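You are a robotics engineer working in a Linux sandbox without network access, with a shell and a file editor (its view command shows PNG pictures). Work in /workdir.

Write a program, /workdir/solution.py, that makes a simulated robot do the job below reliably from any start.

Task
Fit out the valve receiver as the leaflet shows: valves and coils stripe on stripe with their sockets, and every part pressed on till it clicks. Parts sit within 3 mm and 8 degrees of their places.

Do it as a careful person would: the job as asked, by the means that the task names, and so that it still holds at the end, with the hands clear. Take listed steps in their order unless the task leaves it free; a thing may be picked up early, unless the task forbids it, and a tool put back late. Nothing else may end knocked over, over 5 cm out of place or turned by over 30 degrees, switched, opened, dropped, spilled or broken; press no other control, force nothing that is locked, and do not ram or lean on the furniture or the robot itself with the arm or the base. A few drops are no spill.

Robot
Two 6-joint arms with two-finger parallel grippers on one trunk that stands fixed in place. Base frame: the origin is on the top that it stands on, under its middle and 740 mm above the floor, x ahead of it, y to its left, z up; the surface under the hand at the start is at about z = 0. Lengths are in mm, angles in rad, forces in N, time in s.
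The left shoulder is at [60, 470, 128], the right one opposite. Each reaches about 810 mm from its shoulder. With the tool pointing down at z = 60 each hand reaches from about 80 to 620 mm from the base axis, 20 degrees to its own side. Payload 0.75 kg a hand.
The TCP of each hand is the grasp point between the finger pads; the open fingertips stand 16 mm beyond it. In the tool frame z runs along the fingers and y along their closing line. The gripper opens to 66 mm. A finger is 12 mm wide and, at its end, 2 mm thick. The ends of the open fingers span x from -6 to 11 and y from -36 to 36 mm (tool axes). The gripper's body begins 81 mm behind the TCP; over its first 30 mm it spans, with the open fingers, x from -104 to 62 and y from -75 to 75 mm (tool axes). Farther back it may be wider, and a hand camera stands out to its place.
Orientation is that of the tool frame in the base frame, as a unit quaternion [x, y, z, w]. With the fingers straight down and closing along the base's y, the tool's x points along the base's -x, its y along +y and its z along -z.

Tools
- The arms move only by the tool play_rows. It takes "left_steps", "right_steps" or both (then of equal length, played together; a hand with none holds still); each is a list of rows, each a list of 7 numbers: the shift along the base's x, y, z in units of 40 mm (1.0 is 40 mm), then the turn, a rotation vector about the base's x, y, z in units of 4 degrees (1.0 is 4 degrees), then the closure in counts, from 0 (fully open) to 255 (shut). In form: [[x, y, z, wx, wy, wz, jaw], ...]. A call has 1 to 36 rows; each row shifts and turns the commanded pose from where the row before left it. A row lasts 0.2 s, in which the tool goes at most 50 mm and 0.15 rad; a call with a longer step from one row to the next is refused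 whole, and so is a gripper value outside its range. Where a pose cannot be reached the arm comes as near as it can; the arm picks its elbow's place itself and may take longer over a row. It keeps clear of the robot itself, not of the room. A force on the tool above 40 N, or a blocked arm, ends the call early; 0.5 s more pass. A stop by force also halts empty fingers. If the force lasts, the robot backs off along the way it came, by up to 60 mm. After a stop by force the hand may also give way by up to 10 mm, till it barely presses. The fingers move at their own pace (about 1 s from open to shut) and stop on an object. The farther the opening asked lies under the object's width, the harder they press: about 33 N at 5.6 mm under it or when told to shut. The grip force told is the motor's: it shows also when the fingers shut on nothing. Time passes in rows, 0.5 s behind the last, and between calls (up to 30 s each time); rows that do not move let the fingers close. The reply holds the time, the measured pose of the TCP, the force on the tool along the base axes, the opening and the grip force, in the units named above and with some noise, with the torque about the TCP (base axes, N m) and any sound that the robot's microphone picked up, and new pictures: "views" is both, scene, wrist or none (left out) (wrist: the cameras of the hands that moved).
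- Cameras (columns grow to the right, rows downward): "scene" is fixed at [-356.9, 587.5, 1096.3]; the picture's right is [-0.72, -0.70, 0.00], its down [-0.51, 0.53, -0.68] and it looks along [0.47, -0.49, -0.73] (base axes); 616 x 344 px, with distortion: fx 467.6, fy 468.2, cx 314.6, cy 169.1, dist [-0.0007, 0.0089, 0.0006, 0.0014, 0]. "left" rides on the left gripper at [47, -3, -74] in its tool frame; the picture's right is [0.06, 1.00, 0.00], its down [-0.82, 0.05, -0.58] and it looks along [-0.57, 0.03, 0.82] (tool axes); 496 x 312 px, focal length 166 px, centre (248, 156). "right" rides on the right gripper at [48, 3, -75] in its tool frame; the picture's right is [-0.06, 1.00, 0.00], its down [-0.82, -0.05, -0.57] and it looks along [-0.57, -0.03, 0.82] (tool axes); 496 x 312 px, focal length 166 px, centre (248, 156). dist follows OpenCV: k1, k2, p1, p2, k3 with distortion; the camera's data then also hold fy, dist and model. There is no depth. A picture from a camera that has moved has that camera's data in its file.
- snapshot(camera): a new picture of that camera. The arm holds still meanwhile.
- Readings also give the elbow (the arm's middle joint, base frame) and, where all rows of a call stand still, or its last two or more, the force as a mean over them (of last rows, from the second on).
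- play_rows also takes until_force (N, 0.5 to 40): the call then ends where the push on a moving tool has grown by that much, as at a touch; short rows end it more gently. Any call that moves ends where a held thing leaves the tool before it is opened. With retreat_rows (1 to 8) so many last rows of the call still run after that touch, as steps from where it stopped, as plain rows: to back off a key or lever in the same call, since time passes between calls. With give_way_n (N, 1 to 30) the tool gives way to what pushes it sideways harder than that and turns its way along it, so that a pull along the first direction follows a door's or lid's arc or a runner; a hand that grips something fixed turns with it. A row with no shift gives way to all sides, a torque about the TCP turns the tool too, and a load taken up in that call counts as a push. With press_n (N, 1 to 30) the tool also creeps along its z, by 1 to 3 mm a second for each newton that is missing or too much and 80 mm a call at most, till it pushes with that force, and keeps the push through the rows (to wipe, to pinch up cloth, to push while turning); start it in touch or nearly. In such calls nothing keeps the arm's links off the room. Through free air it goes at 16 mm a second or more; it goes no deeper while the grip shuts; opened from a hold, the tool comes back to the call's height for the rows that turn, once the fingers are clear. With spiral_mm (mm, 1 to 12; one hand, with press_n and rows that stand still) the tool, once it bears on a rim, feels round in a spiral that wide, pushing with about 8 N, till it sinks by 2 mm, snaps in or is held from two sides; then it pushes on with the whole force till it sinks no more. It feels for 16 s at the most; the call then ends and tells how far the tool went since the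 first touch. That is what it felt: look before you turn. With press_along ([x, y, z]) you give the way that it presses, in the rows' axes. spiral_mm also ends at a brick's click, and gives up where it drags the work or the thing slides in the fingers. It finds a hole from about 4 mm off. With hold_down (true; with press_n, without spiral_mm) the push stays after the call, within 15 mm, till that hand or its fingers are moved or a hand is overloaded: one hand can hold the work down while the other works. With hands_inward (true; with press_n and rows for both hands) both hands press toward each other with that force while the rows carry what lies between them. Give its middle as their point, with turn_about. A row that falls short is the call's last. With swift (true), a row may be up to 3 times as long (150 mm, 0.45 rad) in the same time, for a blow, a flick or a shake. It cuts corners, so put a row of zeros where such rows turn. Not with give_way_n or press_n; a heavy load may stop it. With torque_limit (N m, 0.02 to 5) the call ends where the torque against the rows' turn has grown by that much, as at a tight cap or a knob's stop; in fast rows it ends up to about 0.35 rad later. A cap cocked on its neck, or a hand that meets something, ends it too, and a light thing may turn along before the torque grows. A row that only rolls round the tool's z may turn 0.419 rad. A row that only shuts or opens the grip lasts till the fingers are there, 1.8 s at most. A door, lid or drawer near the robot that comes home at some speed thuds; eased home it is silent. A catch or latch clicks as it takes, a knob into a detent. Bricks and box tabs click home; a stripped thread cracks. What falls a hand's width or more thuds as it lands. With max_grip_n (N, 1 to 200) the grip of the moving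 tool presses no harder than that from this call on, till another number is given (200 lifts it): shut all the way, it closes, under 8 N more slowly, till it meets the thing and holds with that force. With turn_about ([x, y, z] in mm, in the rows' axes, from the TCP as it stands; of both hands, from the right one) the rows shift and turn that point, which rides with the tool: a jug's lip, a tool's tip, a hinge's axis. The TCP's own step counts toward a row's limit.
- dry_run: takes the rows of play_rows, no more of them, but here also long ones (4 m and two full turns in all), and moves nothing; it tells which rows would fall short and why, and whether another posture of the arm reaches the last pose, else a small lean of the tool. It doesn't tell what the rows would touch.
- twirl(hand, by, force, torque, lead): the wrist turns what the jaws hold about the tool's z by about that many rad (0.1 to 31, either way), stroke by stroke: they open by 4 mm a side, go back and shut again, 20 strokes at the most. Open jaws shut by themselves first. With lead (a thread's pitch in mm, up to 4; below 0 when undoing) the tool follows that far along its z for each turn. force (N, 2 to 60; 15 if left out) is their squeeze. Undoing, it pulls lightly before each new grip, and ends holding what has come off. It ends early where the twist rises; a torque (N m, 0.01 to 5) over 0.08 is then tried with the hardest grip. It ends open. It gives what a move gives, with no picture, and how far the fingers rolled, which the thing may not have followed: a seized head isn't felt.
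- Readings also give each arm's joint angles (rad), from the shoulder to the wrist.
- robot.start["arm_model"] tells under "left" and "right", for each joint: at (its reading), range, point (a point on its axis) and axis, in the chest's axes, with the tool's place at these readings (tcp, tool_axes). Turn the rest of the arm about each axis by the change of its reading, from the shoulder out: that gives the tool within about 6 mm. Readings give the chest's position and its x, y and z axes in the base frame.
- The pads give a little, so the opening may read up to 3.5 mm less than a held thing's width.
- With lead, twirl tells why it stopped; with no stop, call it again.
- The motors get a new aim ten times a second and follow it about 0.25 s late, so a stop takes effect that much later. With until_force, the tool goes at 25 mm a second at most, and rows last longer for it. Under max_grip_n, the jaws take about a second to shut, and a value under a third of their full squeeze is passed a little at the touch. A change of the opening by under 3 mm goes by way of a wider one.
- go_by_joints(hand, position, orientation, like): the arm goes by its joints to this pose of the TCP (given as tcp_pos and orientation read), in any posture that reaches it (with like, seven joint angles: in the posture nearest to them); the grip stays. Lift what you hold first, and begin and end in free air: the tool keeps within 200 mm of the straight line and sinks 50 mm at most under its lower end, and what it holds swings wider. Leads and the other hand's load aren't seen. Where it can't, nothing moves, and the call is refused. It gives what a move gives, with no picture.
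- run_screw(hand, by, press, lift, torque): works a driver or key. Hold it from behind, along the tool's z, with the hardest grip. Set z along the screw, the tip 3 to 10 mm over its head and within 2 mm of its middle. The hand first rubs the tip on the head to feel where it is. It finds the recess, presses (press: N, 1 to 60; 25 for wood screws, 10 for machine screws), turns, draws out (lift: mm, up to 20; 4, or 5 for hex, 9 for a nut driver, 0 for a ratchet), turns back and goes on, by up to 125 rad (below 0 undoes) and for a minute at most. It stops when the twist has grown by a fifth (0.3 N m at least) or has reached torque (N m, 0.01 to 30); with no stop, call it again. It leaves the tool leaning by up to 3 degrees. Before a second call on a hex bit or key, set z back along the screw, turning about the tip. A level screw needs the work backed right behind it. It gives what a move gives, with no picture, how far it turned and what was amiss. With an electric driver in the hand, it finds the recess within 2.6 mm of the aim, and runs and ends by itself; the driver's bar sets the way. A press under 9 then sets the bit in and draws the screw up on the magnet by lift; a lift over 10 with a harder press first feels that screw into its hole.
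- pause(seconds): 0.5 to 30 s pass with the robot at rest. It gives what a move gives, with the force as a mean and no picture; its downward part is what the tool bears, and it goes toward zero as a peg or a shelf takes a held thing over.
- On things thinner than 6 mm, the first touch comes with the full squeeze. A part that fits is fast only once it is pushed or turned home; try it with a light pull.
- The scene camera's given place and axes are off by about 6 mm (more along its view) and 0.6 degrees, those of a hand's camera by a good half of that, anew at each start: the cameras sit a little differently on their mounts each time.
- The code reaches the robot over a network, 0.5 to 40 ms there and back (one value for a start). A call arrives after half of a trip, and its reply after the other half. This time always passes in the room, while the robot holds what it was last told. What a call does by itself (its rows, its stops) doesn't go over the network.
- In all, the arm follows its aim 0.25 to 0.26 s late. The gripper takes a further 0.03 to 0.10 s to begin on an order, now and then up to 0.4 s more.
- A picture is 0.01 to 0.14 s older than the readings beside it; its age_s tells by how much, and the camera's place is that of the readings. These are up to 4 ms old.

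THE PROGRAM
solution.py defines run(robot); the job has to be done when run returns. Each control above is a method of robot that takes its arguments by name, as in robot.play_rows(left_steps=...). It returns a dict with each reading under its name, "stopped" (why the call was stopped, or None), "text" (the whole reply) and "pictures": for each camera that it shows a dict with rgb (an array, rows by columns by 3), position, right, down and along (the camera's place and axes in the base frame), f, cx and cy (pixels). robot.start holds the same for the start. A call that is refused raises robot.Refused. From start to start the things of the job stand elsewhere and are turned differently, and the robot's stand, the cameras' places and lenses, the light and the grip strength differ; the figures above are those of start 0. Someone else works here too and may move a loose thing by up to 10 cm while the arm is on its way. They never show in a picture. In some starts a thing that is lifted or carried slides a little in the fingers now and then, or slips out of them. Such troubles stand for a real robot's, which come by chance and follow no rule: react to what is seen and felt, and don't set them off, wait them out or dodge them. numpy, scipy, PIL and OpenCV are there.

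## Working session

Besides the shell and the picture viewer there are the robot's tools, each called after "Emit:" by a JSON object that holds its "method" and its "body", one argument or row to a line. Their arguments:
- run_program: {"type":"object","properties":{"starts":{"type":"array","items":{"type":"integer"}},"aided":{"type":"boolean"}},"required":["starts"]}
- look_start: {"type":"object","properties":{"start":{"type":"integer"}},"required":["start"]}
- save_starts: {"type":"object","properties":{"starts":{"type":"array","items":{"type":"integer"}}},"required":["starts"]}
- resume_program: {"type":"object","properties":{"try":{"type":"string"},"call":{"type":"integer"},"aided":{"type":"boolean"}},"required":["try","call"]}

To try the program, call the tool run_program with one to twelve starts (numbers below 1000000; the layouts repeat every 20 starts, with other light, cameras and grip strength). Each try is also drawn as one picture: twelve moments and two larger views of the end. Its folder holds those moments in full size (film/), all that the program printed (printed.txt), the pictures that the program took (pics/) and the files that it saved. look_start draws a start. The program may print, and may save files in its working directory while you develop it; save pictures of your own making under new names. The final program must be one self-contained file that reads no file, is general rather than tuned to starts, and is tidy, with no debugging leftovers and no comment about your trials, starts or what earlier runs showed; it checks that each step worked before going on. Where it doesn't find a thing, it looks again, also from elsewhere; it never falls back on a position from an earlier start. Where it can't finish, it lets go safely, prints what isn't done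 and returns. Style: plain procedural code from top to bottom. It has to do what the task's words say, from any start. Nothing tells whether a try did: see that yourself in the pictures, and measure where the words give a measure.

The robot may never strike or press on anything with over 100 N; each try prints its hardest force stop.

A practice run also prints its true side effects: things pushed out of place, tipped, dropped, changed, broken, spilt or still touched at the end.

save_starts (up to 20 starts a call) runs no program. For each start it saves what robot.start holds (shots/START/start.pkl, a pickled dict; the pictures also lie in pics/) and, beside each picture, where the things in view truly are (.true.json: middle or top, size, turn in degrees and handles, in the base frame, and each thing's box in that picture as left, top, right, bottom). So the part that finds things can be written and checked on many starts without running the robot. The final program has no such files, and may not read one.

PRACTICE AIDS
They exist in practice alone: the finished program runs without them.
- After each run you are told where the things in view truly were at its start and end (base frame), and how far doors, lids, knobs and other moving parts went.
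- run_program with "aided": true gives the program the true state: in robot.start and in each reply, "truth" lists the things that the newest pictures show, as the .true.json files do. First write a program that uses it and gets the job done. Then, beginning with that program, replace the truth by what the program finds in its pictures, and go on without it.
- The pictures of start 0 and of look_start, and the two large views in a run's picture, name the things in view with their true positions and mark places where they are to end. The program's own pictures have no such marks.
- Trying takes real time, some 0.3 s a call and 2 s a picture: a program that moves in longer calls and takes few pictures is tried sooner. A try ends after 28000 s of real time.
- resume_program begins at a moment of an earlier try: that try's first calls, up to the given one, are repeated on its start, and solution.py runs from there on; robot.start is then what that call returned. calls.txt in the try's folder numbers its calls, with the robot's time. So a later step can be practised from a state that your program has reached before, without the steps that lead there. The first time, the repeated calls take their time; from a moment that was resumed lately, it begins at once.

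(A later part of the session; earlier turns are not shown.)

```bash
cd /workdir; cat src/70_handling.py
```

```text
# ---------------------------------------------------------------- picking up, putting down and pressing home

TOUCH, STEADY_PULL = 6.0, 26.0
# where to try for a hole next, forwards and sideways from where it is seen
SEARCH = ((0, 0), (0, 0), (2.5, 0), (-2.5, 0), (0, 1.5), (0, -1.5))


def note(*words):
    pass


def offset(hand, aim):
    """How the held part, or else the tool, lies against where the tool's pose aim would put it."""
    return difference(tool(hand) @ hand.grip, aim @ hand.grip)


def come_down(hand, goal, tolerance, sway=5.0):
    """Brings the tool over goal within the tolerance, a little above it. Tells whether that worked."""
    for attempt in range(6):
        if not swoop(hand, raised(goal, 4 if attempt else 8), sway):
            return False
        off = offset(hand, goal)
        note("swoop", off[3:], np.degrees(off[:3]), hand.idle)
        if max(np.hypot(*off[3:5]) / tolerance, off[5] / 14, np.linalg.norm(off[:3]) / 0.03) < 1 + 0.2 * attempt:
            return True
    return False


def lower(hand, goal, slack):
    """Goes on down to within slack of goal's height, unless something bears the hand. Returns the height left."""
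    above, stalls = offset(hand, goal)[5], 0
    for _ in range(14):
        if above < slack or stalls > 4:
            break
        if above > 28:
            step = 12
            slide(hand, raised(goal, above - step), 6.0)
        else:
            step = np.clip(0.8 * above, 2.5, 6)
            nudge(hand, [move(-UP * step / 2)] * 2 + [STILL])
        before, above = above, offset(hand, goal)[5]
        stalls += before - above < 0.3
        note("lower", offset(hand, goal)[3:], push(hand))
        if push(hand) > TOUCH and before - above < 0.6 * step or world.reading["stopped"]:
            break
    return above


def rock(hand, step, radius, twist):
    """Nudges the held part by step while its foot goes round a circle and it twists about the upright."""
    a = np.radians(np.arange(0, 360, 60))
    circle = np.c_[0 * a, 0 * a, twist * np.sin(a), radius * np.cos(a), radius * np.sin(a), 0 * a]
    nudge(hand, np.diff(np.vstack([STILL, circle, STILL]), axis=0) + step / 7,
          turn_about=list(tool(hand)[:3, :3] @ hand.grip[:3, 3]))


def bearing(hand, force):
    """The step about the held part's foot by which the soft arm pulls it upwards with this much more force."""
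    slope = jacobian(hand.side, read_joints(hand))
    slope[3:] += np.cross(slope[:3].T, tool(hand)[:3, :3] @ hand.grip[:3, 3]).T
    return slope @ (slope[5] * force / JOINT_STIFFNESS)


def bear(hand, start, force, radius):
    """Pulls upwards with this much more force while keeping the part in line with start. Returns the step made."""
    step = bearing(hand, force) - 0.4 * offset(hand, start) * [1, 1, 1, 1, 1, 0]
    rock(hand, step, radius, 0.025 * radius)
    return step


def feel_in(hand, aim, inside):
    """Lowers the held part, and rubs it round lightly if it is borne too soon. Tells whether it got below inside."""
    lower(hand, aim, min(inside - 2, 4))
    for rub in range(3):
        off = offset(hand, aim)
        if off[5] < inside or off[5] > 28 or world.clicked:
            break
        step = bearing(hand, np.clip(push(hand) - TOUCH - 1, -3, 3)) - off * [0.5, 0.5, 0, 0.7, 0.7, 0]
        rock(hand, step, 2 + rub, 0.07 + 0.035 * rub)
        note("rub", offset(hand, aim)[3:], np.degrees(offset(hand, aim)[:3]), push(hand))
    return offset(hand, aim)[5] < inside


def push_home(hand, force, radius):
    """Rocks the part down until it clicks or the push is this hard, and eases off again."""
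    start, strain = tool(hand), 0
    for _ in range(7):
        if world.clicked or push(hand) > force or offset(hand, start)[5] < -12 or world.reading["stopped"]:
            break
        strain += bear(hand, start, -3.5, radius)
        note("push", offset(hand, start)[3:], np.degrees(offset(hand, start)[:3]), push(hand))
    if push(hand) > TOUCH / 2:
        ease = offset(hand, start) - strain + bearing(hand, 2)
        rock(hand, ease / max(ease[5] / bearing(hand, push(hand) + 3)[5], 1), 0, 0)


def shift_up(hand, height):
    """Moves the opened fingers this far up along the part."""
    start = tool(hand)
    for _ in range(5):
        if offset(hand, start)[5] < height:
            bear(hand, start, 3, 0)


def press_on(hand, aim):
    """Pushes the part home, taking a fresh grip after each push; a low grip is moved up, as the fingertips may rest on
    the socket. Tells whether the part clicked and stayed so when let go."""
    seated, width = aim @ hand.grip, opening(hand) + 6.5
    for force in (12, 15, 20):
        push_home(hand, force, 1.5)
        set_opening(hand, width)
        note("opened", offset(hand, aim)[3:], world.clicked)
        if world.clicked:
            return True
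        if apply(inverse(seated) @ tool(hand), PAD)[2] < hand.held.kind.best_height + 1:
            shift_up(hand, 3)
            note("shifted", offset(hand, aim)[3:])
        set_opening(hand, 0)
        hand.grip = inverse(tool(hand)) @ seated
        if opening(hand) < width - 12:
            break
    return False


def lift_off(hand):
    """Draws the gripped part upwards, and if it is caught, out with a steady pull that is too weak to lift the board.
    Tells whether it came free."""
    start, strain = tool(hand), move(20 * UP)
    nudge(hand, [strain / 2] * 2 + [STILL])
    for _ in range(22):
        note("lift", offset(hand, start)[3:], push(hand))
        if offset(hand, start)[5] > 4 and push(hand) > -13 or world.reading["stopped"]:
            return True
        strain += bear(hand, start, np.clip(push(hand) + STEADY_PULL, -8, 8), 0)
        if push(hand) < 6 - STEADY_PULL:
            take_reply(robot.pause(seconds=8))
    rock(hand, offset(hand, start) - strain, 0, 0)
    return False


def roomiest(ground, kind, m, width):
    """The opening, and the tool's pose at or just above m, that leave the fingers the most room."""
    options = [(min(width + more, FULL_OPENING), raised(m, lift * kind.bite), penalty + 3 * lift + 40 * (lift > 0.5))
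               for more, penalty in ((32, 0), (WIDE, 0.7), (12, 2.2), (NARROW, 5))
               for lift in (0, 0.15, 0.3, 0.45, 0.8)]
    costs = np.array([ROOM_COST[hand_room(ground, goal, gap)] + penalty for gap, goal, penalty in options])
    return options[costs.argmin() if costs.min() < NEVER else -2][:2]


def look_before(hand, ground, m):
    """Takes the open hand to where its camera overlooks the grasp m. Tells whether it got there."""
    poses = [raised(m @ shift(10, 0, -back), lift) for lift in (0, 25, 50) for back in (60, 85)]
    poses = np.concatenate([poses, tool_at(hand, ladder(hand, joints_for(hand, m))[3:])])
    good = (leeway(joints_for(hand, poses)) > 0.01) & (hand_room(ground, poses, FULL_OPENING) >= 4)
    hand.jaw = 0.0
    return good.any() and travel(hand, ground, poses[good.argmax()])


def still_there(part, hand):
    """Looks at the part. Tells whether it lies about as it was thought to."""
    before = part.pose
    part.lost = not see_part(part, look(hand)) and not part.trusted
    change = difference(part.pose, before)
    note("seen", change[3:], np.degrees(change[:3]), "stripe", part.evidence.max(), np.degrees(part.stripe), part.ends)
    return not part.lost and np.linalg.norm(change[3:]) < 9 and np.linalg.norm(change[:3]) < 0.3


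def let_go(hand, width, away=None):
    """Opens the fingers and lifts the hand clear, by way of the pose away if one is given."""
    part = hand.held
    set_opening(hand, width)
    hand.held, hand.grip, part.hand, part.views = None, np.eye(4), None, []
    if away is not None:
        slide(hand, away, 8.0)
    rise(hand, terrain())


def lose(hand):
    """Lets go of a part that has slipped out of the fingers or will not stay as it is, to be looked for."""
    part = hand.held
    part.pose, part.lost = tool(hand) @ hand.grip, True
    part.pose[2, 3] = 0
    let_go(hand, FULL_OPENING)


def slipped(hand):
    narrowest = min(2 * hand.held.kind.lying, *(width for _, width in hand.held.kind.holds))
    return opening(hand) < 0.4 * narrowest or world.reading[hand.side + "_grasp_force"] < 8


def check_grip(hand):
    """Looks how the part lies in the fingers. Returns the view, or None if the part has slipped out."""
    view = look(hand)
    if slipped(hand):
        lose(hand)
        return None
    view.shows_part = see_grip(hand, view)
    note("grip", view.quality, opening(hand), hand.grip[:3, 3], hand.grip[:3, 2], "stripe", hand.held.evidence.max(), np.degrees(hand.held.stripe))
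    return view


def pick_up(part, choice):
    """Grips the part and lifts it; one that is hemmed in may stay askew until then. Tells whether it hangs squarely in
    the fingers."""
    hand, ground = choice.hand, terrain([part])
    width, goal = roomiest(ground, part.kind, part.pose @ choice.approach, choice.passing)
    hand.jaw = jaw_count(width)
    if not travel(hand, terrain(), raised(goal, 28)) or not still_there(part, hand):
        return False
    width, goal = roomiest(ground, part.kind, part.pose @ choice.approach, choice.passing)
    hand.jaw, part.trusted = jaw_count(width), False
    note("pick", "open", width, "pose", part.pose[:3, 3], part.pose[:3, 2])
    sway = 5 if lies(part.pose) else np.clip((width - choice.passing) / 2 - 5, 0, 5)
    near = come_down(hand, goal, 1.8, sway) or (np.abs(offset(hand, goal)[3:]) < [3, 3, 10]).all()
    if not near or lower(hand, goal, 1) + (goal - part.pose @ choice.approach)[2, 3] > 1 + 0.9 * part.kind.bite:
        rise(hand, terrain())
        return False
    grip = inverse(choice.grasp) @ choice.approach @ inverse(tool(hand)) @ part.pose
    set_opening(hand, 0)
    hand.held, part.hand = part, hand
    hand.grip = shift(0, -apply(grip, apply(choice.grasp, PAD) * UP)[1], 0) @ grip
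    note("shut", opening(hand), "expected", choice.width)
    widest = choice.passing if part.failures and lies(part.pose) else choice.width
    if not choice.width - 6 < opening(hand) < widest + 4 or not lift_off(hand):
        let_go(hand, width)
        return False
    rise(hand, ground)
    if opening(hand) > choice.width + 4:
        lay_aside(hand)
        return False
    return check_grip(hand) is not None


def line_up(hand, ground, view, poses, entry, tolerance):
    """Brings the held part just over the nearest of these poses. Returns the tool's pose that would put it there, going
    by the view, or None if it cannot be done."""
    nearest = poses[((tool(hand) @ hand.grip)[:3, :3] * poses[:, :3, :3]).sum((1, 2)).argmax()]
    aim = tool_at(hand, view.joints) @ inverse(frame_of(view, True)) @ nearest @ inverse(hand.grip)
    free = hand_room(ground, raised(aim, 6), opening(hand)) > 0 and leeway(joints_for(hand, aim)) > -0.02
    note("line up", aim, free)
    sure = view.shows_part or not entry
    return aim if free and sure and come_down(hand, raised(aim, entry + 2), tolerance) else None


def put_down(hand, ground, m):
    """Sets the held part down in the pose m, which may be in a ring. Tells whether that worked."""
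    part, entry = hand.held, 0 if lies(m) else height_at(ground[..., 0], m[:3, 3]) - m[2, 3]
    if not travel(hand, ground, raised(m, entry + 24) @ inverse(hand.grip)):
        return False
    for _ in range(3):
        view = check_grip(hand)
        aim = view and line_up(hand, ground, view, m[None], entry, 1.5 if entry else 4)
        if aim is None:
            return False
        if (not entry or feel_in(hand, aim, 6)) and lower(hand, aim, 1) < (5 if entry else 9):
            note("down", offset(hand, aim)[3:], np.degrees(offset(hand, aim)[:3]), push(hand))
            part.pose = shift(*offset(hand, aim)[3:5] * (not entry), 0) @ m
            let_go(hand, roomiest(ground, part.kind, aim, part.kind.widest)[0])
            return True
        slide(hand, raised(aim, entry + 18), 8.0)
    return False


def lay_aside(hand):
    """Sets the held part down on any free place, however it lies in the fingers."""
    ground = terrain()
    points = np.vstack([apply(hand.grip, hand.held.kind.points), finger_points(FULL_OPENING)])
    for spot in free_spots(ground, 40, 10):
        for heading in (0, 45, -45, 90, -90):
            m = pose(leaning(heading, 0), spot + UP * points[:, 2].max())
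            if hand_room(ground, raised(m, 2), FULL_OPENING) > 2 and travel(hand, ground, raised(m, 20)):
                swoop(hand, raised(m, 12), 0)
                lower(hand, m, 1)
                return lose(hand)
    lose(hand)


def way_out(hand):
    """The opening, and the tool's pose a little up and back, by which the fingers leave the held part with the least
    risk of hooking it or of brushing a neighbour."""
    ground, m, options = terrain(), tool(hand), []
    own, others = placed(hand.held.pose, hand.held.kind.hull), part_solids()
    widths = max(opening(hand), hand.held.kind.widest + 7) + np.array([0, 4, 8, 13, 19, 26])
    for back in (0, 12, 24, 36, 48):
        step = back * np.cross(UP, m[:3, 1]) + (20 if back < 48 else 14) * UP
        path = pose(position=np.vstack([np.linspace(0, step, 9), np.linspace(step, step + 72 * UP, 13)])) @ m
        for width in np.minimum(widths, FULL_OPENING):
            points = apply(path, finger_points(width)).reshape(-1, 3)
            own_gap, gap = (distance(solids, points).reshape(len(path), -1).min(1) for solids in (own, others))
            risk = 30 * np.exp(-own_gap / 2.5) + 80 * np.exp(-gap / 4) + 20 * (hand_room(ground, path, width) < 2)
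            options.append((risk.mean() + 0.02 * back + NEVER * (line_path(hand, m, path[8]) is None), width, path[8]))
    return min(options, key=lambda option: option[0])[1:]


def leave_seated(hand, seated):
    """Lets go of the part that has been pressed home, and looks whether it stays in this pose."""
    part = hand.held
    part.pose = seated
    width, away = way_out(hand)
    note("way out", width, difference(away, tool(hand))[3:])
    let_go(hand, width, away)
    see_part(part, look(hand))
    note("left", difference(part.pose, seated)[3:], np.degrees(difference(part.pose, seated)[:3]))
    if np.linalg.norm(middle_of(part) - apply(seated, UP * part.kind.length / 2)) < 7:
        part.pose, part.seated = seated, True


def press_home(hand, ground, seat):
    """Fits the held part into its seat and lets go of it, or else keeps it in the hand."""
    part, kind, barred = hand.held, hand.held.kind, 0
    poses = seat_poses(part, seat) @ inverse(hand.grip)
    easiest = poses[fitting_cost([hand], ground, kind, poses, seat)[0].argmin()]
    if not travel(hand, ground, raised(easiest, kind.entry + 22)):
        return
    for forwards, sideways in SEARCH:
        view = check_grip(hand)
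        if view is None or kind.stripe and not stripe_seen(part):
            return
        across = tool(hand)[:3, 1] * [1, 1, 0]
        place = shift(*sideways * across + forwards * np.cross(across, UP)) @ seat
        aim = line_up(hand, ground, view, seat_poses(part, place), kind.entry, 1.0)
        if aim is None:
            return
        world.clicked = False
        seated = pose((aim @ hand.grip)[:3, :3], seat[:3, 3])
        if feel_in(hand, aim, min(kind.entry - 3.5, 7.5)) and not slipped(hand):
            if press_on(hand, aim):
                return leave_seated(hand, seated)
            if not lift_off(hand):
                return lose(hand)
        barred += offset(hand, aim)[5] > 60
        slide(hand, raised(aim, kind.entry + 18), 8.0)
        if barred == 2:  # only the closed end of a can is borne so high
            hand.grip = hand.grip @ end_for_end(kind)
            return


def touch_top(part):
    """Sets the shut fingertips of a hand on top of the part. Returns the hand and how far below that top it met
    anything, or None if no hand gets there."""
    hands, above, leans = list(world.hands.values()), middle_of(part) + 200 * UP, np.array([0, 12, 25, 38])
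    top = above - UP * cast(placed(part.pose, part.kind.hull), above, -UP[None])[0][0]
    poses = pose(leaning(HEADINGS[:, None], leans), top) @ shift(-6, 0, -16)
    costs = access_cost(hands, terrain([part]), part.kind, poses, -NARROW, 52) + 0.06 * leans
    index, heading, lean = np.unravel_index(costs.argmin(), costs.shape)
    hand, goal = hands[index], poses[heading, lean]
    park(other_hand(hand), terrain())
    hand.jaw = jaw_count(2)
    if costs.min() >= NEVER or not travel(hand, terrain(), raised(goal, 40)):
        return None
    look(hand)
    if not come_down(hand, raised(goal, 4), 2.0):
        rise(hand, terrain())
        return None
    return hand, 14 - lower(hand, raised(goal, -14), 1)


def press_again():
    """If a part was heard to pop out, presses on those that a hand was then near, until one clicks."""
    seated = [part for part in world.parts if part.seated]
    covered = [part.pose[:2, 3] for part in seated if part.kind.pins == 0]
    bare = [part for part in seated if not part.kind.stripe
            or all(np.linalg.norm(part.pose[:2, 3] - place) > 5 for place in covered)]
    if world.latched < len(seated):
        bare.sort(key=lambda part: np.linalg.norm(world.last_pop[:, :2] - part.pose[:2, 3], axis=1).min())
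    for part in bare[:6]:
        touch = world.latched < sum(other.seated for other in seated) and touch_top(part)
        if touch:
            hand, sunk = touch
            world.clicked = world.latched >= len(seated)
            if sunk > 9:
                part.seated, part.lost = False, True
            else:
                push_home(hand, 14, 0)
            note("again", part.kind.name, sunk, world.latched)
            rise(hand, terrain())
    world.latched = sum(part.seated for part in seated)


def drag_out(part):
    """Draws a part that cannot be gripped towards open ground, under the shut fingertips."""
    ground, points, ways = terrain([part]), apply(part.pose, part.kind.points), SPINS[:, :3, 0] * 32
    passed = points + np.array([0.3, 0.6, 1])[:, None, None, None] * ways[:, None]
    climb = (height_at(ground[..., 0], passed) - passed[..., 2]).max((0, 2)).clip(0)
    reach = np.min([np.linalg.norm(middle_of(part) + ways - at, axis=1) for at in SHOULDERS.values()], 0)
    room = margins_kept(ground, passed[-1], -2) - climb - reach / 100
    touch = touch_top(part)
    note("drag", ways[room.argmax()], touch and touch[1])
    if touch:
        nudge(touch[0], [move(ways[room.argmax()] / 10)] * 10, press_n=5, press_along=[0, 0, -1])
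        rise(touch[0], terrain())
    part.lost, part.failures = True, []
```

```bash
cd /workdir; cp -r src bak/src_040; python3 dev/final.py /workdir/solution.py | head; wc solution.py; sed -n 1,590p solution.py
```

```text
unused local access_cost cost
2418 lines
  2418  15940 123100 solution.py
"""Fits out the valve receiver: valves, cans, coils, crystals and knobs, in the leaflet's order."""
from types import SimpleNamespace as Record

import cv2
import numpy as np

# ---------------------------------------------------------------- poses

UP = np.array([0.0, 0.0, 1.0])


def pose(rotation=np.eye(3), position=(0, 0, 0)):
    m = np.zeros(np.broadcast_shapes(rotation.shape[:-2], np.shape(position)[:-1]) + (4, 4))
    m[..., :3, :3], m[..., :3, 3], m[..., 3, 3] = rotation, position, 1
    return m


def shift(x, y, z):
    return pose(position=(x, y, z))


def turn(vector):
    return cv2.Rodrigues(np.asarray(vector, float))[0]


def turn_vector(rotation):
    sine = np.array([rotation[2, 1] - rotation[1, 2], rotation[0, 2] - rotation[2, 0],
                     rotation[1, 0] - rotation[0, 1]]) / 2
    size, cosine = np.linalg.norm(sine), (np.trace(rotation) - 1) / 2
    if cosine < -0.99:
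        return cv2.Rodrigues(np.ascontiguousarray(rotation))[0].ravel()
    return sine * np.arctan2(size, cosine) / max(size, 1e-12)


def plane_turn(a, i, j):
    m = np.zeros(np.shape(a) + (3, 3)) + np.eye(3)
    m[..., i, i], m[..., i, j], m[..., j, i], m[..., j, j] = np.cos(a), -np.sin(a), np.sin(a), np.cos(a)
    return m


def rx(a):
    return plane_turn(a, 1, 2)


def ry(a):
    return plane_turn(a, 2, 0)


def rz(a):
    return plane_turn(a, 0, 1)


def inverse(m):
    back = np.swapaxes(m[..., :3, :3], -1, -2)
    return pose(back, -(back @ m[..., :3, 3:])[..., 0])


def apply(m, points):
    origin = m[..., :3, 3] if np.ndim(points) == 1 else m[..., None, :3, 3]
    return np.asarray(points) @ np.swapaxes(m[..., :3, :3], -1, -2) + origin


def nudged(m, step):
    """m turned about its own origin by step[:3] and shifted by step[3:], in the outer axes."""
    return pose(turn(step[:3]) @ m[:3, :3], m[:3, 3] + step[3:])


def difference(a, b):
    """The step for which nudged(b, step) is a."""
    return np.r_[turn_vector(a[:3, :3] @ b[:3, :3].T), a[:3, 3] - b[:3, 3]]


def raised(m, height):
    return shift(0, 0, height) @ m


def unit(v):
    return v / np.maximum(np.linalg.norm(v, axis=-1, keepdims=True), 1e-12)


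def wrap(a):
    return (a + np.pi) % (2 * np.pi) - np.pi


def leaning(heading, lean):
    """Tool axes: fingers down, then leant towards the heading with the camera underneath (degrees)."""
    return rz(np.radians(heading)) @ ry(np.pi - np.radians(lean))


# ---------------------------------------------------------------- solids

GLASS, MIRROR = (115, 120, 118), (125, 125, 125)


def tinted(colour):
    return colour + 0.4 * (GLASS - colour)


def box(x0, x1, y0, y1, z0, z1, side=(0, 0, 0), top=None):
    return Record(round=False, pose=shift((x0 + x1) / 2, (y0 + y1) / 2, (z0 + z1) / 2),
                  size=np.array([x1 - x0, y1 - y0, z1 - z0]) / 2, side=side, top=top or side)


def cone(x, y, z0, z1, r0, r1, side=(0, 0, 0), top=None):
    return Record(round=True, pose=shift(x, y, z0), size=np.array([z1 - z0, r0, r1], float),
                  side=side, top=top or side)


def placed(m, solids):
    return [Record(round=s.round, pose=m @ s.pose, size=s.size, side=s.side, top=s.top) for s in solids]


def bounds(s):
    """Middle and radius of a ball round the solid."""
    if s.round:
        return s.pose[:3, 3] + s.pose[:3, 2] * s.size[0] / 2, np.hypot(s.size[0] / 2, s.size[1:].max())
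    return s.pose[:3, 3], np.linalg.norm(s.size)


def distance(solids, points, far=40.0):
    """Signed distance of each point from the nearest solid, up to far."""
    best = np.full(len(points), far)
    if not len(points):
        return best
    low, high = points.min(0) - far, points.max(0) + far
    for s in solids:
        middle, radius = bounds(s)
        if (middle + radius < low).any() or (middle - radius > high).any():
            continue
        p = (points - s.pose[:3, 3]) @ s.pose[:3, :3]
        if s.round:
            height, r0, r1 = s.size
            radius = r0 + (r1 - r0) * np.clip(p[:, 2] / height, 0, 1)
            out = np.stack([np.hypot(p[:, 0], p[:, 1]) - radius, np.abs(p[:, 2] - height / 2) - height / 2])
        else:
            out = (np.abs(p) - s.size).T
        best = np.minimum(best, np.sqrt((np.maximum(out, 0) ** 2).sum(0)) + np.minimum(out.max(0), 0))
    return best


def ray_hits(s, origin, rays):
    """Distance along each ray to the solid, and whether it meets an end face."""
    o = (origin - s.pose[:3, 3]) @ s.pose[:3, :3]
    d = rays @ s.pose[:3, :3]
    d = np.where(np.abs(d) < 1e-9, 1e-9, d)
    if not s.round:
        entry = (-np.sign(d) * s.size - o) / d
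        near, far = entry.max(1), ((np.sign(d) * s.size - o) / d).min(1)
        return np.where((near < far) & (near > 0), near, np.inf), entry.argmax(1) == 2
    height, r0, r1 = s.size
    slope = (r1 - r0) / height
    radius = r0 + slope * o[2]
    a = d[:, 0] ** 2 + d[:, 1] ** 2 - (slope * d[:, 2]) ** 2
    b = o[0] * d[:, 0] + o[1] * d[:, 1] - radius * slope * d[:, 2]
    root = b * b - a * (o[0] ** 2 + o[1] ** 2 - radius ** 2)
    wall = (-b - np.sqrt(np.maximum(root, 0))) / np.where(np.abs(a) < 1e-12, 1e-12, a)
    z = o[2] + wall * d[:, 2]
    wall = np.where((root > 0) & (z >= 0) & (z <= height) & (wall > 0), wall, np.inf)
    upward = d[:, 2] > 0
    end = (np.where(upward, 0, height) - o[2]) / d[:, 2]
    inside = np.hypot(o[0] + end * d[:, 0], o[1] + end * d[:, 1]) <= np.where(upward, r0, r1)
    end = np.where(inside & (end > 0), end, np.inf)
    return np.minimum(wall, end), end < wall


def cast(solids, origin, rays):
    """Distance, index and colour of the first opaque solid that each ray meets, and whether glass is before it."""
    depth, index, colour = np.full(len(rays), np.inf), np.full(len(rays), -1), np.full((len(rays), 3), 110.0)
    glass = depth.copy()
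    for i, s in enumerate(solids):
        middle, radius = bounds(s)
        to = middle - origin
        spare = to @ to - radius ** 2
        near = np.nonzero(rays @ to > np.sqrt(spare))[0] if spare > 0 else np.arange(len(rays))
        if len(near) and s.side is GLASS:
            glass[near] = np.minimum(glass[near], ray_hits(s, origin, rays[near])[0])
        elif len(near):
            t, end = ray_hits(s, origin, rays[near])
            first = t < depth[near]
            near = near[first]
            depth[near], index[near] = t[first], i
            colour[near] = np.where(end[first, None], s.top, s.side)
    return depth, index, np.where((glass < depth)[:, None], tinted(colour), colour), glass < depth


def outline(s, origin, spacing):
    """Points and tangents along the edges of the solid as seen from origin, spacing (rad) apart."""
    o = (origin - s.pose[:3, 3]) @ s.pose[:3, :3]
    step = np.clip(spacing * np.linalg.norm(o), 0.5, 12)
    lines, points, tangents = [], [np.zeros((0, 3))], [np.zeros((0, 3))]
    if s.round:
        height, r0, r1 = s.size
        for z, r in ((0, r0), (height, r1))[int(height < 1):]:
            a = np.linspace(0, 2 * np.pi, int(np.clip(2 * np.pi * r / step, 6, 64)), endpoint=False)
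            points.append(np.stack([r * np.cos(a), r * np.sin(a), z + 0 * a], 1))
            tangents.append(np.stack([-np.sin(a), np.cos(a), 0 * a], 1))
        cosine = (r0 + (r1 - r0) * o[2] / height) / max(np.hypot(o[0], o[1]), 1e-6)
        for sign in (-1, 1) if abs(cosine) < 1 else ():
            out = rz(np.arctan2(o[1], o[0]) + sign * np.arccos(cosine))[:, 0]
            lines.append((out * r0, out * r1 + UP * height))
    else:
        for along, b, c in ((0, 1, 2), (1, 2, 0), (2, 0, 1)):
            for sb, sc in ((-1, -1), (-1, 1), (1, -1), (1, 1)):
                if o[b] * sb > s.size[b] or o[c] * sc > s.size[c]:
                    middle, half = np.zeros(3), np.eye(3)[along] * s.size[along]
                    middle[b], middle[c] = sb * s.size[b], sc * s.size[c]
                    lines.append((middle - half, middle + half))
    for a, b in lines:
        count = int(min(np.linalg.norm(b - a) / step, 60))
        if count:
            points.append(a + (np.arange(count)[:, None] + 0.5) / count * (b - a))
            tangents.append(np.tile(unit(b - a), (count, 1)))
    return apply(s.pose, np.vstack(points)), np.vstack(tangents) @ s.pose[:3, :3].T


def skin(s, step):
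    """Points spread over the surface of the solid."""
    if s.round:
        height, r0, r1 = s.size
        a = np.linspace(0, 2 * np.pi, 12, endpoint=False)
        rings = [np.stack([r * np.cos(a), r * np.sin(a), t * height + 0 * a], 1)
                 for t in np.linspace(0, 1, int(height / step) + 2) for r in [r0 + (r1 - r0) * t]]
        return apply(s.pose, np.vstack(rings + [[0, 0, 0], [0, 0, height]]))
    grid = np.stack(np.meshgrid(*[np.linspace(-h, h, int(2 * h / step) + 2) for h in s.size]), -1).reshape(-1, 3)
    return apply(s.pose, grid[(np.abs(grid) > s.size - 1e-6).any(1)])


# ---------------------------------------------------------------- the receiver, from the middle of its work board

BOARD_TOP, DECK, SOCKET_TOP, HOLDER_TOP, RING_TOP, RING_FOOT = 9.0, 59.0, 74.3, 71.2, 24.3, 11.0
SOCKETS = {"V1": (58, 116), "RED": (58, 52), "V2": (58, -12), "GREEN": (0, 84), "OUTPUT": (-2, 14), "RECT": (-8, -56)}
HOLDERS = {"BLUE": (-62, 40), "YELLOW": (-62, -16)}
SHAFTS = {"GAIN": (-58, 112), "TUNE": (-58, -100)}
RINGS = [(-5, 190), (-5, 255), (-5, -186), (-5, -252), (98, -184), (98, -250)]
SLOTS = [(-100, -252), (-100, -186)]
TABLE = [box(-150, 900, -900, 900, -40, 0, (165, 158, 140))]
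PAPER = (165, 161, 152)
LEAFLET = [box(0, 193, -210, 210, 0, 4, PAPER)] + placed(pose(ry(np.radians(27)), (10.5, 0, 2)),
                                                         [box(0, 1, -210, 210, 0, 297, PAPER)])


def receiver_solids():
    """The board with its rings and slots, and the bare chassis."""
    wood, wood_side = (145, 114, 80), (60, 46, 33)
    solids = [box(-158, 158, -287.5, 287.5, 0, BOARD_TOP, (110, 85, 58), (58, 80, 100)),
              box(-87.2, 87.2, -144, 144, BOARD_TOP, DECK, (42, 47, 48), (98, 103, 99)),
              box(22.3, 81.6, -137.6, -68.6, DECK, 120, (25, 25, 25), (42, 42, 42)),
              cone(-16, -123.7, DECK, 101.4, 13, 13, (75, 75, 73), (125, 125, 122)),
              box(-155.6, -146, -55.2, 55.2, BOARD_TOP, BOARD_TOP + 0.2, (185, 185, 175))]
    for x, y in SOCKETS.values():
        solids += [cone(x, y, DECK, SOCKET_TOP, 17.5, 17.5, (32, 21, 16), (70, 48, 40)),
                   cone(x, y, SOCKET_TOP, SOCKET_TOP + 0.1, 3.9, 3.9, (10, 8, 8)),
                   cone(x - 14.1, y, SOCKET_TOP, SOCKET_TOP + 0.2, 1.9, 1.9, (190, 185, 175)),
                   box(x - 17.9, x - 17, y - 1.7, y + 1.7, DECK + 1.5, SOCKET_TOP - 1.2, (140, 138, 130))]
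    for (x, y), label in zip(HOLDERS.values(), ((48, 66, 115), (165, 128, 45))):
        solids += [box(x - 7.6, x + 7.6, y - 15, y + 15, DECK, HOLDER_TOP, (105, 100, 90), (215, 212, 197)),
                   box(x - 17, x - 11, y - 15, y + 15, DECK, DECK + 0.2, label)]
    for x, y in SHAFTS.values():
        solids += [cone(x, y, DECK, DECK + 4.6, 6.3, 6.3, (55, 46, 27), (110, 86, 40)),
                   cone(x, y, DECK + 4.6, DECK + 20.5, 2.6, 2.6, (72, 68, 60), (135, 135, 133))]
    for x, y in RINGS:
        solids += [cone(x, y, BOARD_TOP, RING_TOP, 14.9, 14.9, wood_side, wood),
                   cone(x, y, RING_TOP, RING_TOP + 0.1, 11.4, 11.4, (45, 41, 35))]
    for x, y in SLOTS:
        solids += [box(x + d - 3.5, x + d + 3.5, y - 15, y + 15, BOARD_TOP, 20.7, wood_side, wood) for d in (-5.4, 5.4)]
    return solids


# ---------------------------------------------------------------- the parts: foot at the origin, stripe towards -y

BLACK, STEEL, COPPER = (32, 31, 30), (140, 140, 138), (100, 50, 18)


def lathe(profile, side, top=None):
    return [cone(0, 0, z0, z1, r0, r1, side, top) for (z0, r0), (z1, r1) in zip(profile, profile[1:]) if z1 > z0]


def octal_base(radius, colour):
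    return lathe([(14.7, radius), (30.6, radius)], colour) + lathe([(1, 3.7), (14.7, 3.7)], colour)


def electrodes(low, high, width, depth, mica):
    discs = [cone(0, 0, z - 0.2, z + 0.2, mica, mica, (95, 95, 92)) for z in (low, high)]
    return discs + [box(-width / 2, width / 2, -depth / 2, depth / 2, low, high, (35, 35, 37))]


def new_kind(name, solids, hull, holds, **traits):
    """holds: heights and widths at which to grip. entry: the way from the first touch to the seat. stripe: its radius.
    symmetry: the turn after which it fits again. bite: how far the fingertips may pass its axis when it lies.
    berth: the room to leave round it once it is seated, if a brush unseats it."""
    points = np.vstack([skin(s, 12) for s in hull])
    usual = dict(stripe=None, symmetry=360, turn_step=15, entry=13, bite=12, best_slant=24, best_height=22, berth=[],
                 pins=14.7, length=points[:, 2].max(), widest=2 * points[:, 0].max(), lying=points[:, 1].max())
    return Record(name=name, solids=solids, hull=hull, points=points, holds=holds, **{**usual, **traits})


def small_valve():
    solids = (octal_base(15.25, BLACK) + lathe([(30.6, 14.2), (70.8, 14.1), (75.5, 12.8)], GLASS)
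              + electrodes(41.2, 66.5, 12.7, 7, 9) + lathe([(75.5, 12.7), (79.6, 9.3), (82.1, 3.7)], (60, 62, 63)))
    hull = lathe([(0, 10), (14, 10), (14, 15), (30, 15), (30, 14), (72, 14), (82, 7)], BLACK)
    return new_kind("small valve", solids, hull, [(24.5, 30), (38, 28), (52, 28), (65, 28)], stripe=15.7)


def tall_valve():
    bulb = [(30.6, 15.3), (50, 20), (64, 22.2), (78, 20), (91, 15.3), (102, 14.4)]
    solids = (octal_base(16.6, (75, 36, 28)) + lathe(bulb, GLASS) + electrodes(40.8, 82.2, 20, 10, 13.1)
              + lathe([(102, 14.3), (109, 10.5), (112, 5)], (60, 62, 63)))
    hull = lathe([(0, 10), (14, 10), (14, 16.5), (34, 16.5)] + bulb[1:4] + [(102, 15), (112, 8)], BLACK)
    return new_kind("tall valve", solids, hull, [(24, 33), (64, 44), (97, 32)], stripe=17)


def metal_valve():
    body = [(30.6, 16.5), (33.7, 16.5), (33.7, 12.9), (81, 12.9), (84.3, 10.8)]
    hull = lathe([(0, 10), (14, 10), (14, 15), (30.6, 15)] + body, BLACK)
    return new_kind("black metal valve", octal_base(15.3, BLACK) + lathe(body, BLACK), hull,
                    [(23.5, 30.3), (46, 26), (60, 26), (73, 26)], stripe=15.7, best_height=55)


def coil(name, colour, winding):
    solids = (octal_base(15.3, colour) + lathe([(30.6, 15), (78, 15), (78, 16.8), (80.3, 16.8)], colour)
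              + lathe([(z, 15.4) for z in winding], COPPER))
    hull = lathe([(0, 10), (14, 10), (14, 15), (77, 15), (77, 16.5), (80, 16.5)], BLACK)
    return new_kind(name, solids, hull, [(24.5, 30), (37, 30), (52, 30), (66, 30)], stripe=15.7)


def crystal(name, colour):
    solids = [box(-10.1, 10.1, -4.8, 4.8, 10.2, 38.8, colour), box(-7.8, 7.8, -5, 5, 16.4, 35.1, MIRROR)]
    solids += [cone(x, 0, 0.3, 10.2, 0.8, 0.8, MIRROR) for x in (-6.2, 6.2)]
    return new_kind(name, solids, [solids[0], box(-7, 7, -2, 2, 0, 10)], [(18, 20), (24, 20), (31, 20)],
                    symmetry=180, turn_step=90, pins=10.2, entry=9.5, bite=3.2, best_slant=45, best_height=24)


def can():
    solids = lathe([(0, 21.1), (91.5, 21.1), (93, 19.5)], MIRROR)
    return new_kind("screening can", solids, solids, [(22, 42), (38, 42), (54, 42), (70, 42)], symmetry=15, entry=86,
                    pins=0, best_slant=32, best_height=50, berth=lathe([(0, 24), (99, 24)], MIRROR))


def knob():
    body = lathe([(0, 15), (17, 14.7), (21, 12.3)], BLACK)
    return new_kind("fluted knob", body + lathe([(21, 8.5), (21.2, 8.5)], STEEL), body, [(10, 30)], symmetry=15,
                    entry=14, pins=0.1, best_slant=20, best_height=7)


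KINDS = {kind.name: kind for kind in (
    small_valve(), can(), coil("green coil", (28, 85, 42), (37.5, 47)), coil("red coil", (140, 36, 32), (37.2, 55.2)),
    metal_valve(), tall_valve(), crystal("yellow crystal", (165, 132, 50)), crystal("blue crystal", (30, 44, 100)),
    knob())}

# the leaflet's steps: which kind goes where, and how high its foot then is
STEPS = [("small valve", SOCKETS["V1"], 61), ("small valve", SOCKETS["V2"], 61),
         ("screening can", SOCKETS["V1"], 59), ("screening can", SOCKETS["V2"], 59),
         ("red coil", SOCKETS["RED"], 61), ("green coil", SOCKETS["GREEN"], 61),
         ("tall valve", SOCKETS["OUTPUT"], 61), ("black metal valve", SOCKETS["RECT"], 61),
         ("yellow crystal", HOLDERS["YELLOW"], 61.7), ("blue crystal", HOLDERS["BLUE"], 61.7),
         ("fluted knob", SHAFTS["GAIN"], 65.8), ("fluted knob", SHAFTS["TUNE"], 65.8)]


def new_part(kind, m):
    """evidence: for a stripe at each degree round it. promise, ends: how sure its pose is, and which end is which."""
    return Record(kind=kind, pose=m, stripe=0.0, evidence=np.zeros(360), views=[], hand=None, seated=False,
                  lost=False, trusted=False, promise=0.0, ends=0.0, failures=[], second_thoughts=0)


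# ---------------------------------------------------------------- arms

SHOULDERS = {"left": np.array([60.0, 470, 128]), "right": np.array([60.0, -470, 128])}
JOINT_SIGNS = {"left": np.array([-1, 1, 1, -1, 1, -1]), "right": np.ones(6)}
UPPER_ARM, FOREARM, HAND_LENGTH = np.array([59.55, 0, 300]), 300.0, 199.75
JOINT_LOW = np.array([-2.6, -1.7, 0.55, -2.9, 0.3, -2.95])
JOINT_HIGH = np.array([2.6, 1.17, 2.75, 2.9, 2.13, 2.95])
JOINT_PLAY = np.array([0.004, 0.014, 0.009, 0.004, 0.0045, 0.0045])
JOINT_STIFFNESS = np.array([100e3, 240e3, 380e3, 70e3, 110e3, 9e3])
FULL_OPENING, ELBOW_ROOM, SWOOP, STILL = 66.0, 100.0, 24.0, np.zeros(6)
HAND_BODY = [box(-32, 30, -75, 75, -116, -81), box(34, 62, -14, 14, -97, -71),
             box(-110, -58, -22, 22, -146, -97), box(-38, 38, -38, 38, -215, -116)]
BODY_POINTS = np.vstack([skin(s, 22) for s in HAND_BODY])
# cross-sections of a finger: z, x from and to, y from and to beyond half the opening
FINGER = np.array([[16, -3, 10, 0, 2.5], [8, -6, 11, 0.7, 5.5], [0, -8, 13, 1.5, 9], [-12, -12, 15, 2.7, 14],
                   [-26, -16, 18, 4, 19.5], [-39, -21, 21, 5.5, 25], [-48, -25, 27, 6.5, 27],
                   [-58, -25, 25, 7.5, 28], [-70, -23, 21, 8, 28]])
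FINGER_POINTS = np.array([(x, y, z) for z, x0, x1, y0, y1 in FINGER for x in (x0, (x0 + x1) / 2, x1)
                          for y in (y0, y1)])

robot = None
world = Record(reading={}, clicked=False, hands={}, parts=[], missing=[name for name, _, _ in STEPS], board=None,
               receiver=[], fixtures=[], heights=None, latched=0, last_pop=None)


def forward(side, q):
    upper = rz(q[..., 0]) @ ry(q[..., 1])
    fore = upper @ ry(q[..., 2])
    rotation = fore @ rz(q[..., 3]) @ ry(q[..., 4]) @ rz(q[..., 5])
    return pose(rotation, SHOULDERS[side] + upper @ UPPER_ARM + fore[..., 2] * FOREARM + rotation[..., 2] * HAND_LENGTH)


def backward(side, m):
    """Joint angles (elbow up) for tool poses; the elbow is straight where the arm is too short."""
    x, y, z = np.moveaxis(m[..., :3, 3] - HAND_LENGTH * m[..., :3, 2] - SHOULDERS[side], -1, 0)
    upper, crank = np.linalg.norm(UPPER_ARM), np.arctan2(UPPER_ARM[0], UPPER_ARM[2])
    cosine = np.clip((x * x + y * y + z * z - upper ** 2 - FOREARM ** 2) / (2 * upper * FOREARM), -1, 1)
    waist, bend = np.arctan2(y, x), np.arccos(cosine)
    shoulder = np.arctan2(np.hypot(x, y), z) - crank - np.arctan2(FOREARM * np.sin(bend), upper + FOREARM * cosine)
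    w = ry(-shoulder - bend - crank) @ rz(-waist) @ m[..., :3, :3]
    return np.stack([waist, shoulder, bend + crank, np.arctan2(w[..., 1, 2], w[..., 0, 2]),
                     np.arccos(np.clip(w[..., 2, 2], -1, 1)), np.arctan2(w[..., 2, 1], -w[..., 2, 0])], -1)


def tool_pose(reading, side):
    quaternion = unit(np.array(reading[side + "_orientation"]))
    half = np.arctan2(np.linalg.norm(quaternion[:3]), quaternion[3])
    return pose(turn(2 * half * unit(quaternion[:3])), reading[side + "_tcp_pos"])


def jacobian(side, q):
    """How the tool is nudged by each joint."""
    upper, fore = rz(q[0]) @ ry(q[1]), rz(q[0]) @ ry(q[1] + q[2])
    tip = forward(side, q)
    axes = np.array([UP, upper[:, 1], upper[:, 1], fore[:, 2], (fore @ rz(q[3]))[:, 1], tip[:3, 2]])
    wrist = tip[:3, 3] - HAND_LENGTH * tip[:3, 2]
    points = np.array([SHOULDERS[side]] * 2 + [SHOULDERS[side] + upper @ UPPER_ARM] + [wrist] * 3)
    return np.vstack([axes.T, np.cross(axes, tip[:3, 3] - points).T])


def read_joints(hand):
    """The joint angles, refined by the more exact reading of the tool's position."""
    q = np.delete(world.reading[hand.side + "_joint angles"], 2) * JOINT_SIGNS[hand.side]
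    weight = np.array([1, 1, 1, 0.008, 0.008, 0.008])
    slope = jacobian(hand.side, q) * weight[:, None]
    miss = difference(tool_pose(world.reading, hand.side), forward(hand.side, q)) * weight
    return q + np.linalg.solve(slope.T @ slope + np.eye(6), slope.T @ miss)


def opening(hand):
    return world.reading[hand.side + "_gripper_width"]


def base_error(hand, errors):
    return nudged(shift(*SHOULDERS[hand.side]), errors[6:12]) @ shift(*-SHOULDERS[hand.side])


def tool_at(hand, q, errors=None):
    """Where the tool truly is at these readings. errors: of the joints, the arm's base and the camera's mount."""
    errors = hand.errors if errors is None else errors
    return base_error(hand, errors) @ forward(hand.side, q + errors[:6])


def tool(hand):
    return tool_at(hand, read_joints(hand))


def mount(hand, errors=None):
    return nudged(hand.mount, (hand.errors if errors is None else errors)[12:])


def joints_for(hand, m):
    """The readings at which the tool truly is at m."""
    return backward(hand.side, inverse(base_error(hand, hand.errors)) @ m) - hand.errors[:6]


def leeway(q):
    """How far the joints are from the ends of their ranges, and the elbow from leaning too far out towards a wall."""
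    behind = np.minimum(UPPER_ARM[0] * np.cos(q[..., 1]) + UPPER_ARM[2] * np.sin(q[..., 1]), 0)
    elbow = (ELBOW_ROOM + behind * np.abs(np.sin(q[..., 0]))) / 150
    return np.minimum(np.minimum(q - JOINT_LOW, JOINT_HIGH - q).min(-1), elbow)


def finger_points(width):
    one = FINGER_POINTS + np.multiply.outer(width, [[0, 0.5, 0]])
    return np.concatenate([one, one * [1, -1, 1]], -2)


def jaw_count(width):
    return float(np.clip(255 * (1 - width / FULL_OPENING), 0, 255))


def take_reply(reply):
    """Keeps the readings, and counts the parts that are heard to snap in or to pop out."""
    world.reading = {**world.reading, "stopped": None, **reply}
    for sound in str(reply.get("heard")).split(","):
        change = ("snap" in sound or "click" in sound) - ("pop" in sound)
        if change:
            world.latched, world.clicked = world.latched + change, change > 0
        if change < 0:
            world.last_pop = np.array([reply[side + "_tcp_pos"] for side in SHOULDERS])
    return world.reading


def play(hand, rows, **options):
    return take_reply(robot.play_rows(**{hand.side + "_steps": rows}, **options))


def drive(hand, path, rest=0, **options):
    """Plays a path of joint readings, leading each joint by its play so that friction does not hold it back."""
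    q = read_joints(hand)
    for start in range(0, len(path), 32):
        before, slack, rows = q, hand.slack, []
        aim = forward(hand.side, q + slack)
        for target in path[start:start + 32]:
            moving = np.abs(target - q) > 0.0006
            slack = np.where(moving, np.sign(target - q) * JOINT_PLAY, slack)
            q = np.where(moving, target, q)
            step = difference(forward(hand.side, q + slack), aim)
            aim = forward(hand.side, q + slack)
            count = int(max(np.linalg.norm(step[:3]) / 0.148, np.linalg.norm(step[3:]) / 49.5)) + 1
            rows += [[*step[3:] / 40 / count, *np.degrees(step[:3]) / 4 / count, hand.jaw]] * count
        rows += [[0, 0, 0, 0, 0, 0, hand.jaw]] * rest * (start + 32 >= len(path))
        for first in range(0, len(rows), 36):
            if play(hand, rows[first:first + 36], **options)["stopped"]:
                break
        reached = read_joints(hand)
        hand.slack = np.where(np.abs(reached - before) > 0.03, slack,
                              np.clip(slack + q - reached, -1.2 * JOINT_PLAY, 1.2 * JOINT_PLAY))
        if world.reading["stopped"]:
            return False
        q = reached
    return True


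def line_path(hand, start, goal, step=25.0):
    """Joint readings along a straight line of the tool, or None if the arm cannot follow it."""
    change = difference(goal, start)
    count = int(max(np.linalg.norm(change[3:]) / step, np.linalg.norm(change[:3]) / (0.004 * step))) + 1
    path = joints_for(hand, np.array([nudged(start, change * i / count) for i in range(count + 1)]))
    return list(path[1:]) if leeway(path[1:]).min() > 0 and np.abs(np.diff(path, axis=0)).max() < 0.6 else None


def joint_path(hand, start, goal):
    poses = forward(hand.side, np.linspace(start, goal, 7))
    steps = np.array([difference(a, b) for a, b in zip(poses, poses[1:])])
    count = int(6 * max(np.linalg.norm(steps[:, :3], axis=1).max() / 0.13,
                        np.linalg.norm(steps[:, 3:], axis=1).max() / 42)) + 1
    return list(np.linspace(start, goal, count + 1)[1:])


def move(step):
    return np.r_[0, 0, 0, step]


def nudge(hand, steps, **options):
    """Plays steps of the tool, each a turn and a shift in the base's axes."""
    rows = []
    for step in steps:
        count = int(max(np.linalg.norm(step[:3]) / 0.135, np.linalg.norm(step[3:]) / 30)) + 1
        rows += [[*step[3:] / 40 / count, *np.degrees(step[:3]) / 4 / count, hand.jaw]] * count
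    return play(hand, rows, **options)


def push(hand):
    """How much more the tool is borne than when it last came down freely."""
    return world.reading[hand.side + "_ft_force"][2] - hand.idle


def outward(hand):
    return unit((tool(hand)[:3, 3] - SHOULDERS[hand.side]) * [1, 1, 0])


def draw_in(hand):
    """Bends an arm that stands stretched out, drawing its hand back at the same height."""
    if leeway(read_joints(hand)) < 0:
        m = shift(*-100 * outward(hand)) @ tool_pose(world.reading, hand.side)
        like = np.insert(backward(hand.side, m) * JOINT_SIGNS[hand.side], 2, 0)
        take_reply(robot.go_by_joints(hand=hand.side, position=m[:3, 3].tolist(), like=like.tolist(),
                                      orientation=list(world.reading[hand.side + "_orientation"])))


def swoop(hand, goal, sway):
    """Rises and comes down again on goal; coming the same way each time, the joints' friction repeats itself. Tells
    whether the tool got near without meeting anything."""
    way = joints_for(hand, np.array([raised(tool(hand), SWOOP), raised(goal, SWOOP), goal]))
    if (way < JOINT_LOW - 0.12).any() or (way > JOINT_HIGH + 0.05).any() or np.abs(way - read_joints(hand)).max() > 0.8:
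        return False
    up, aside = move(UP * SWOOP), move(np.cross(UP, outward(hand)) * sway)
    nudge(hand, [up, difference(goal, tool(hand)) + aside, -aside - up / 4] + [-up / 4] * 3 + [STILL])
    hand.slack = np.clip(np.linalg.solve(jacobian(hand.side, read_joints(hand)), -up), -JOINT_PLAY, JOINT_PLAY)
    borne = hand.idle + push(hand)
    hand.idle = min(borne, 4)
    return not world.reading["stopped"] and borne < 9 and np.linalg.norm(tool(hand)[:3, 3] - goal[:3, 3]) < 26


def set_opening(hand, width):
    hand.jaw = jaw_count(width)
    nudge(hand, [STILL] * 2, max_grip_n=200)


# ---------------------------------------------------------------- pictures and edges

FOCAL, CENTRE, WIDTH, HEIGHT = 166.0, np.array([247.5, 155.5]), 496, 312
# straight stretches of the outline of the finger on the +y side, with the finger to their one side
FINGER_RIM = np.array([[[0.4, 0, 15.5], [7.2, 0.1, 15.7]], [[8.9, 3.2, 13.9], [15.3, 15.5, -16.4]],
```

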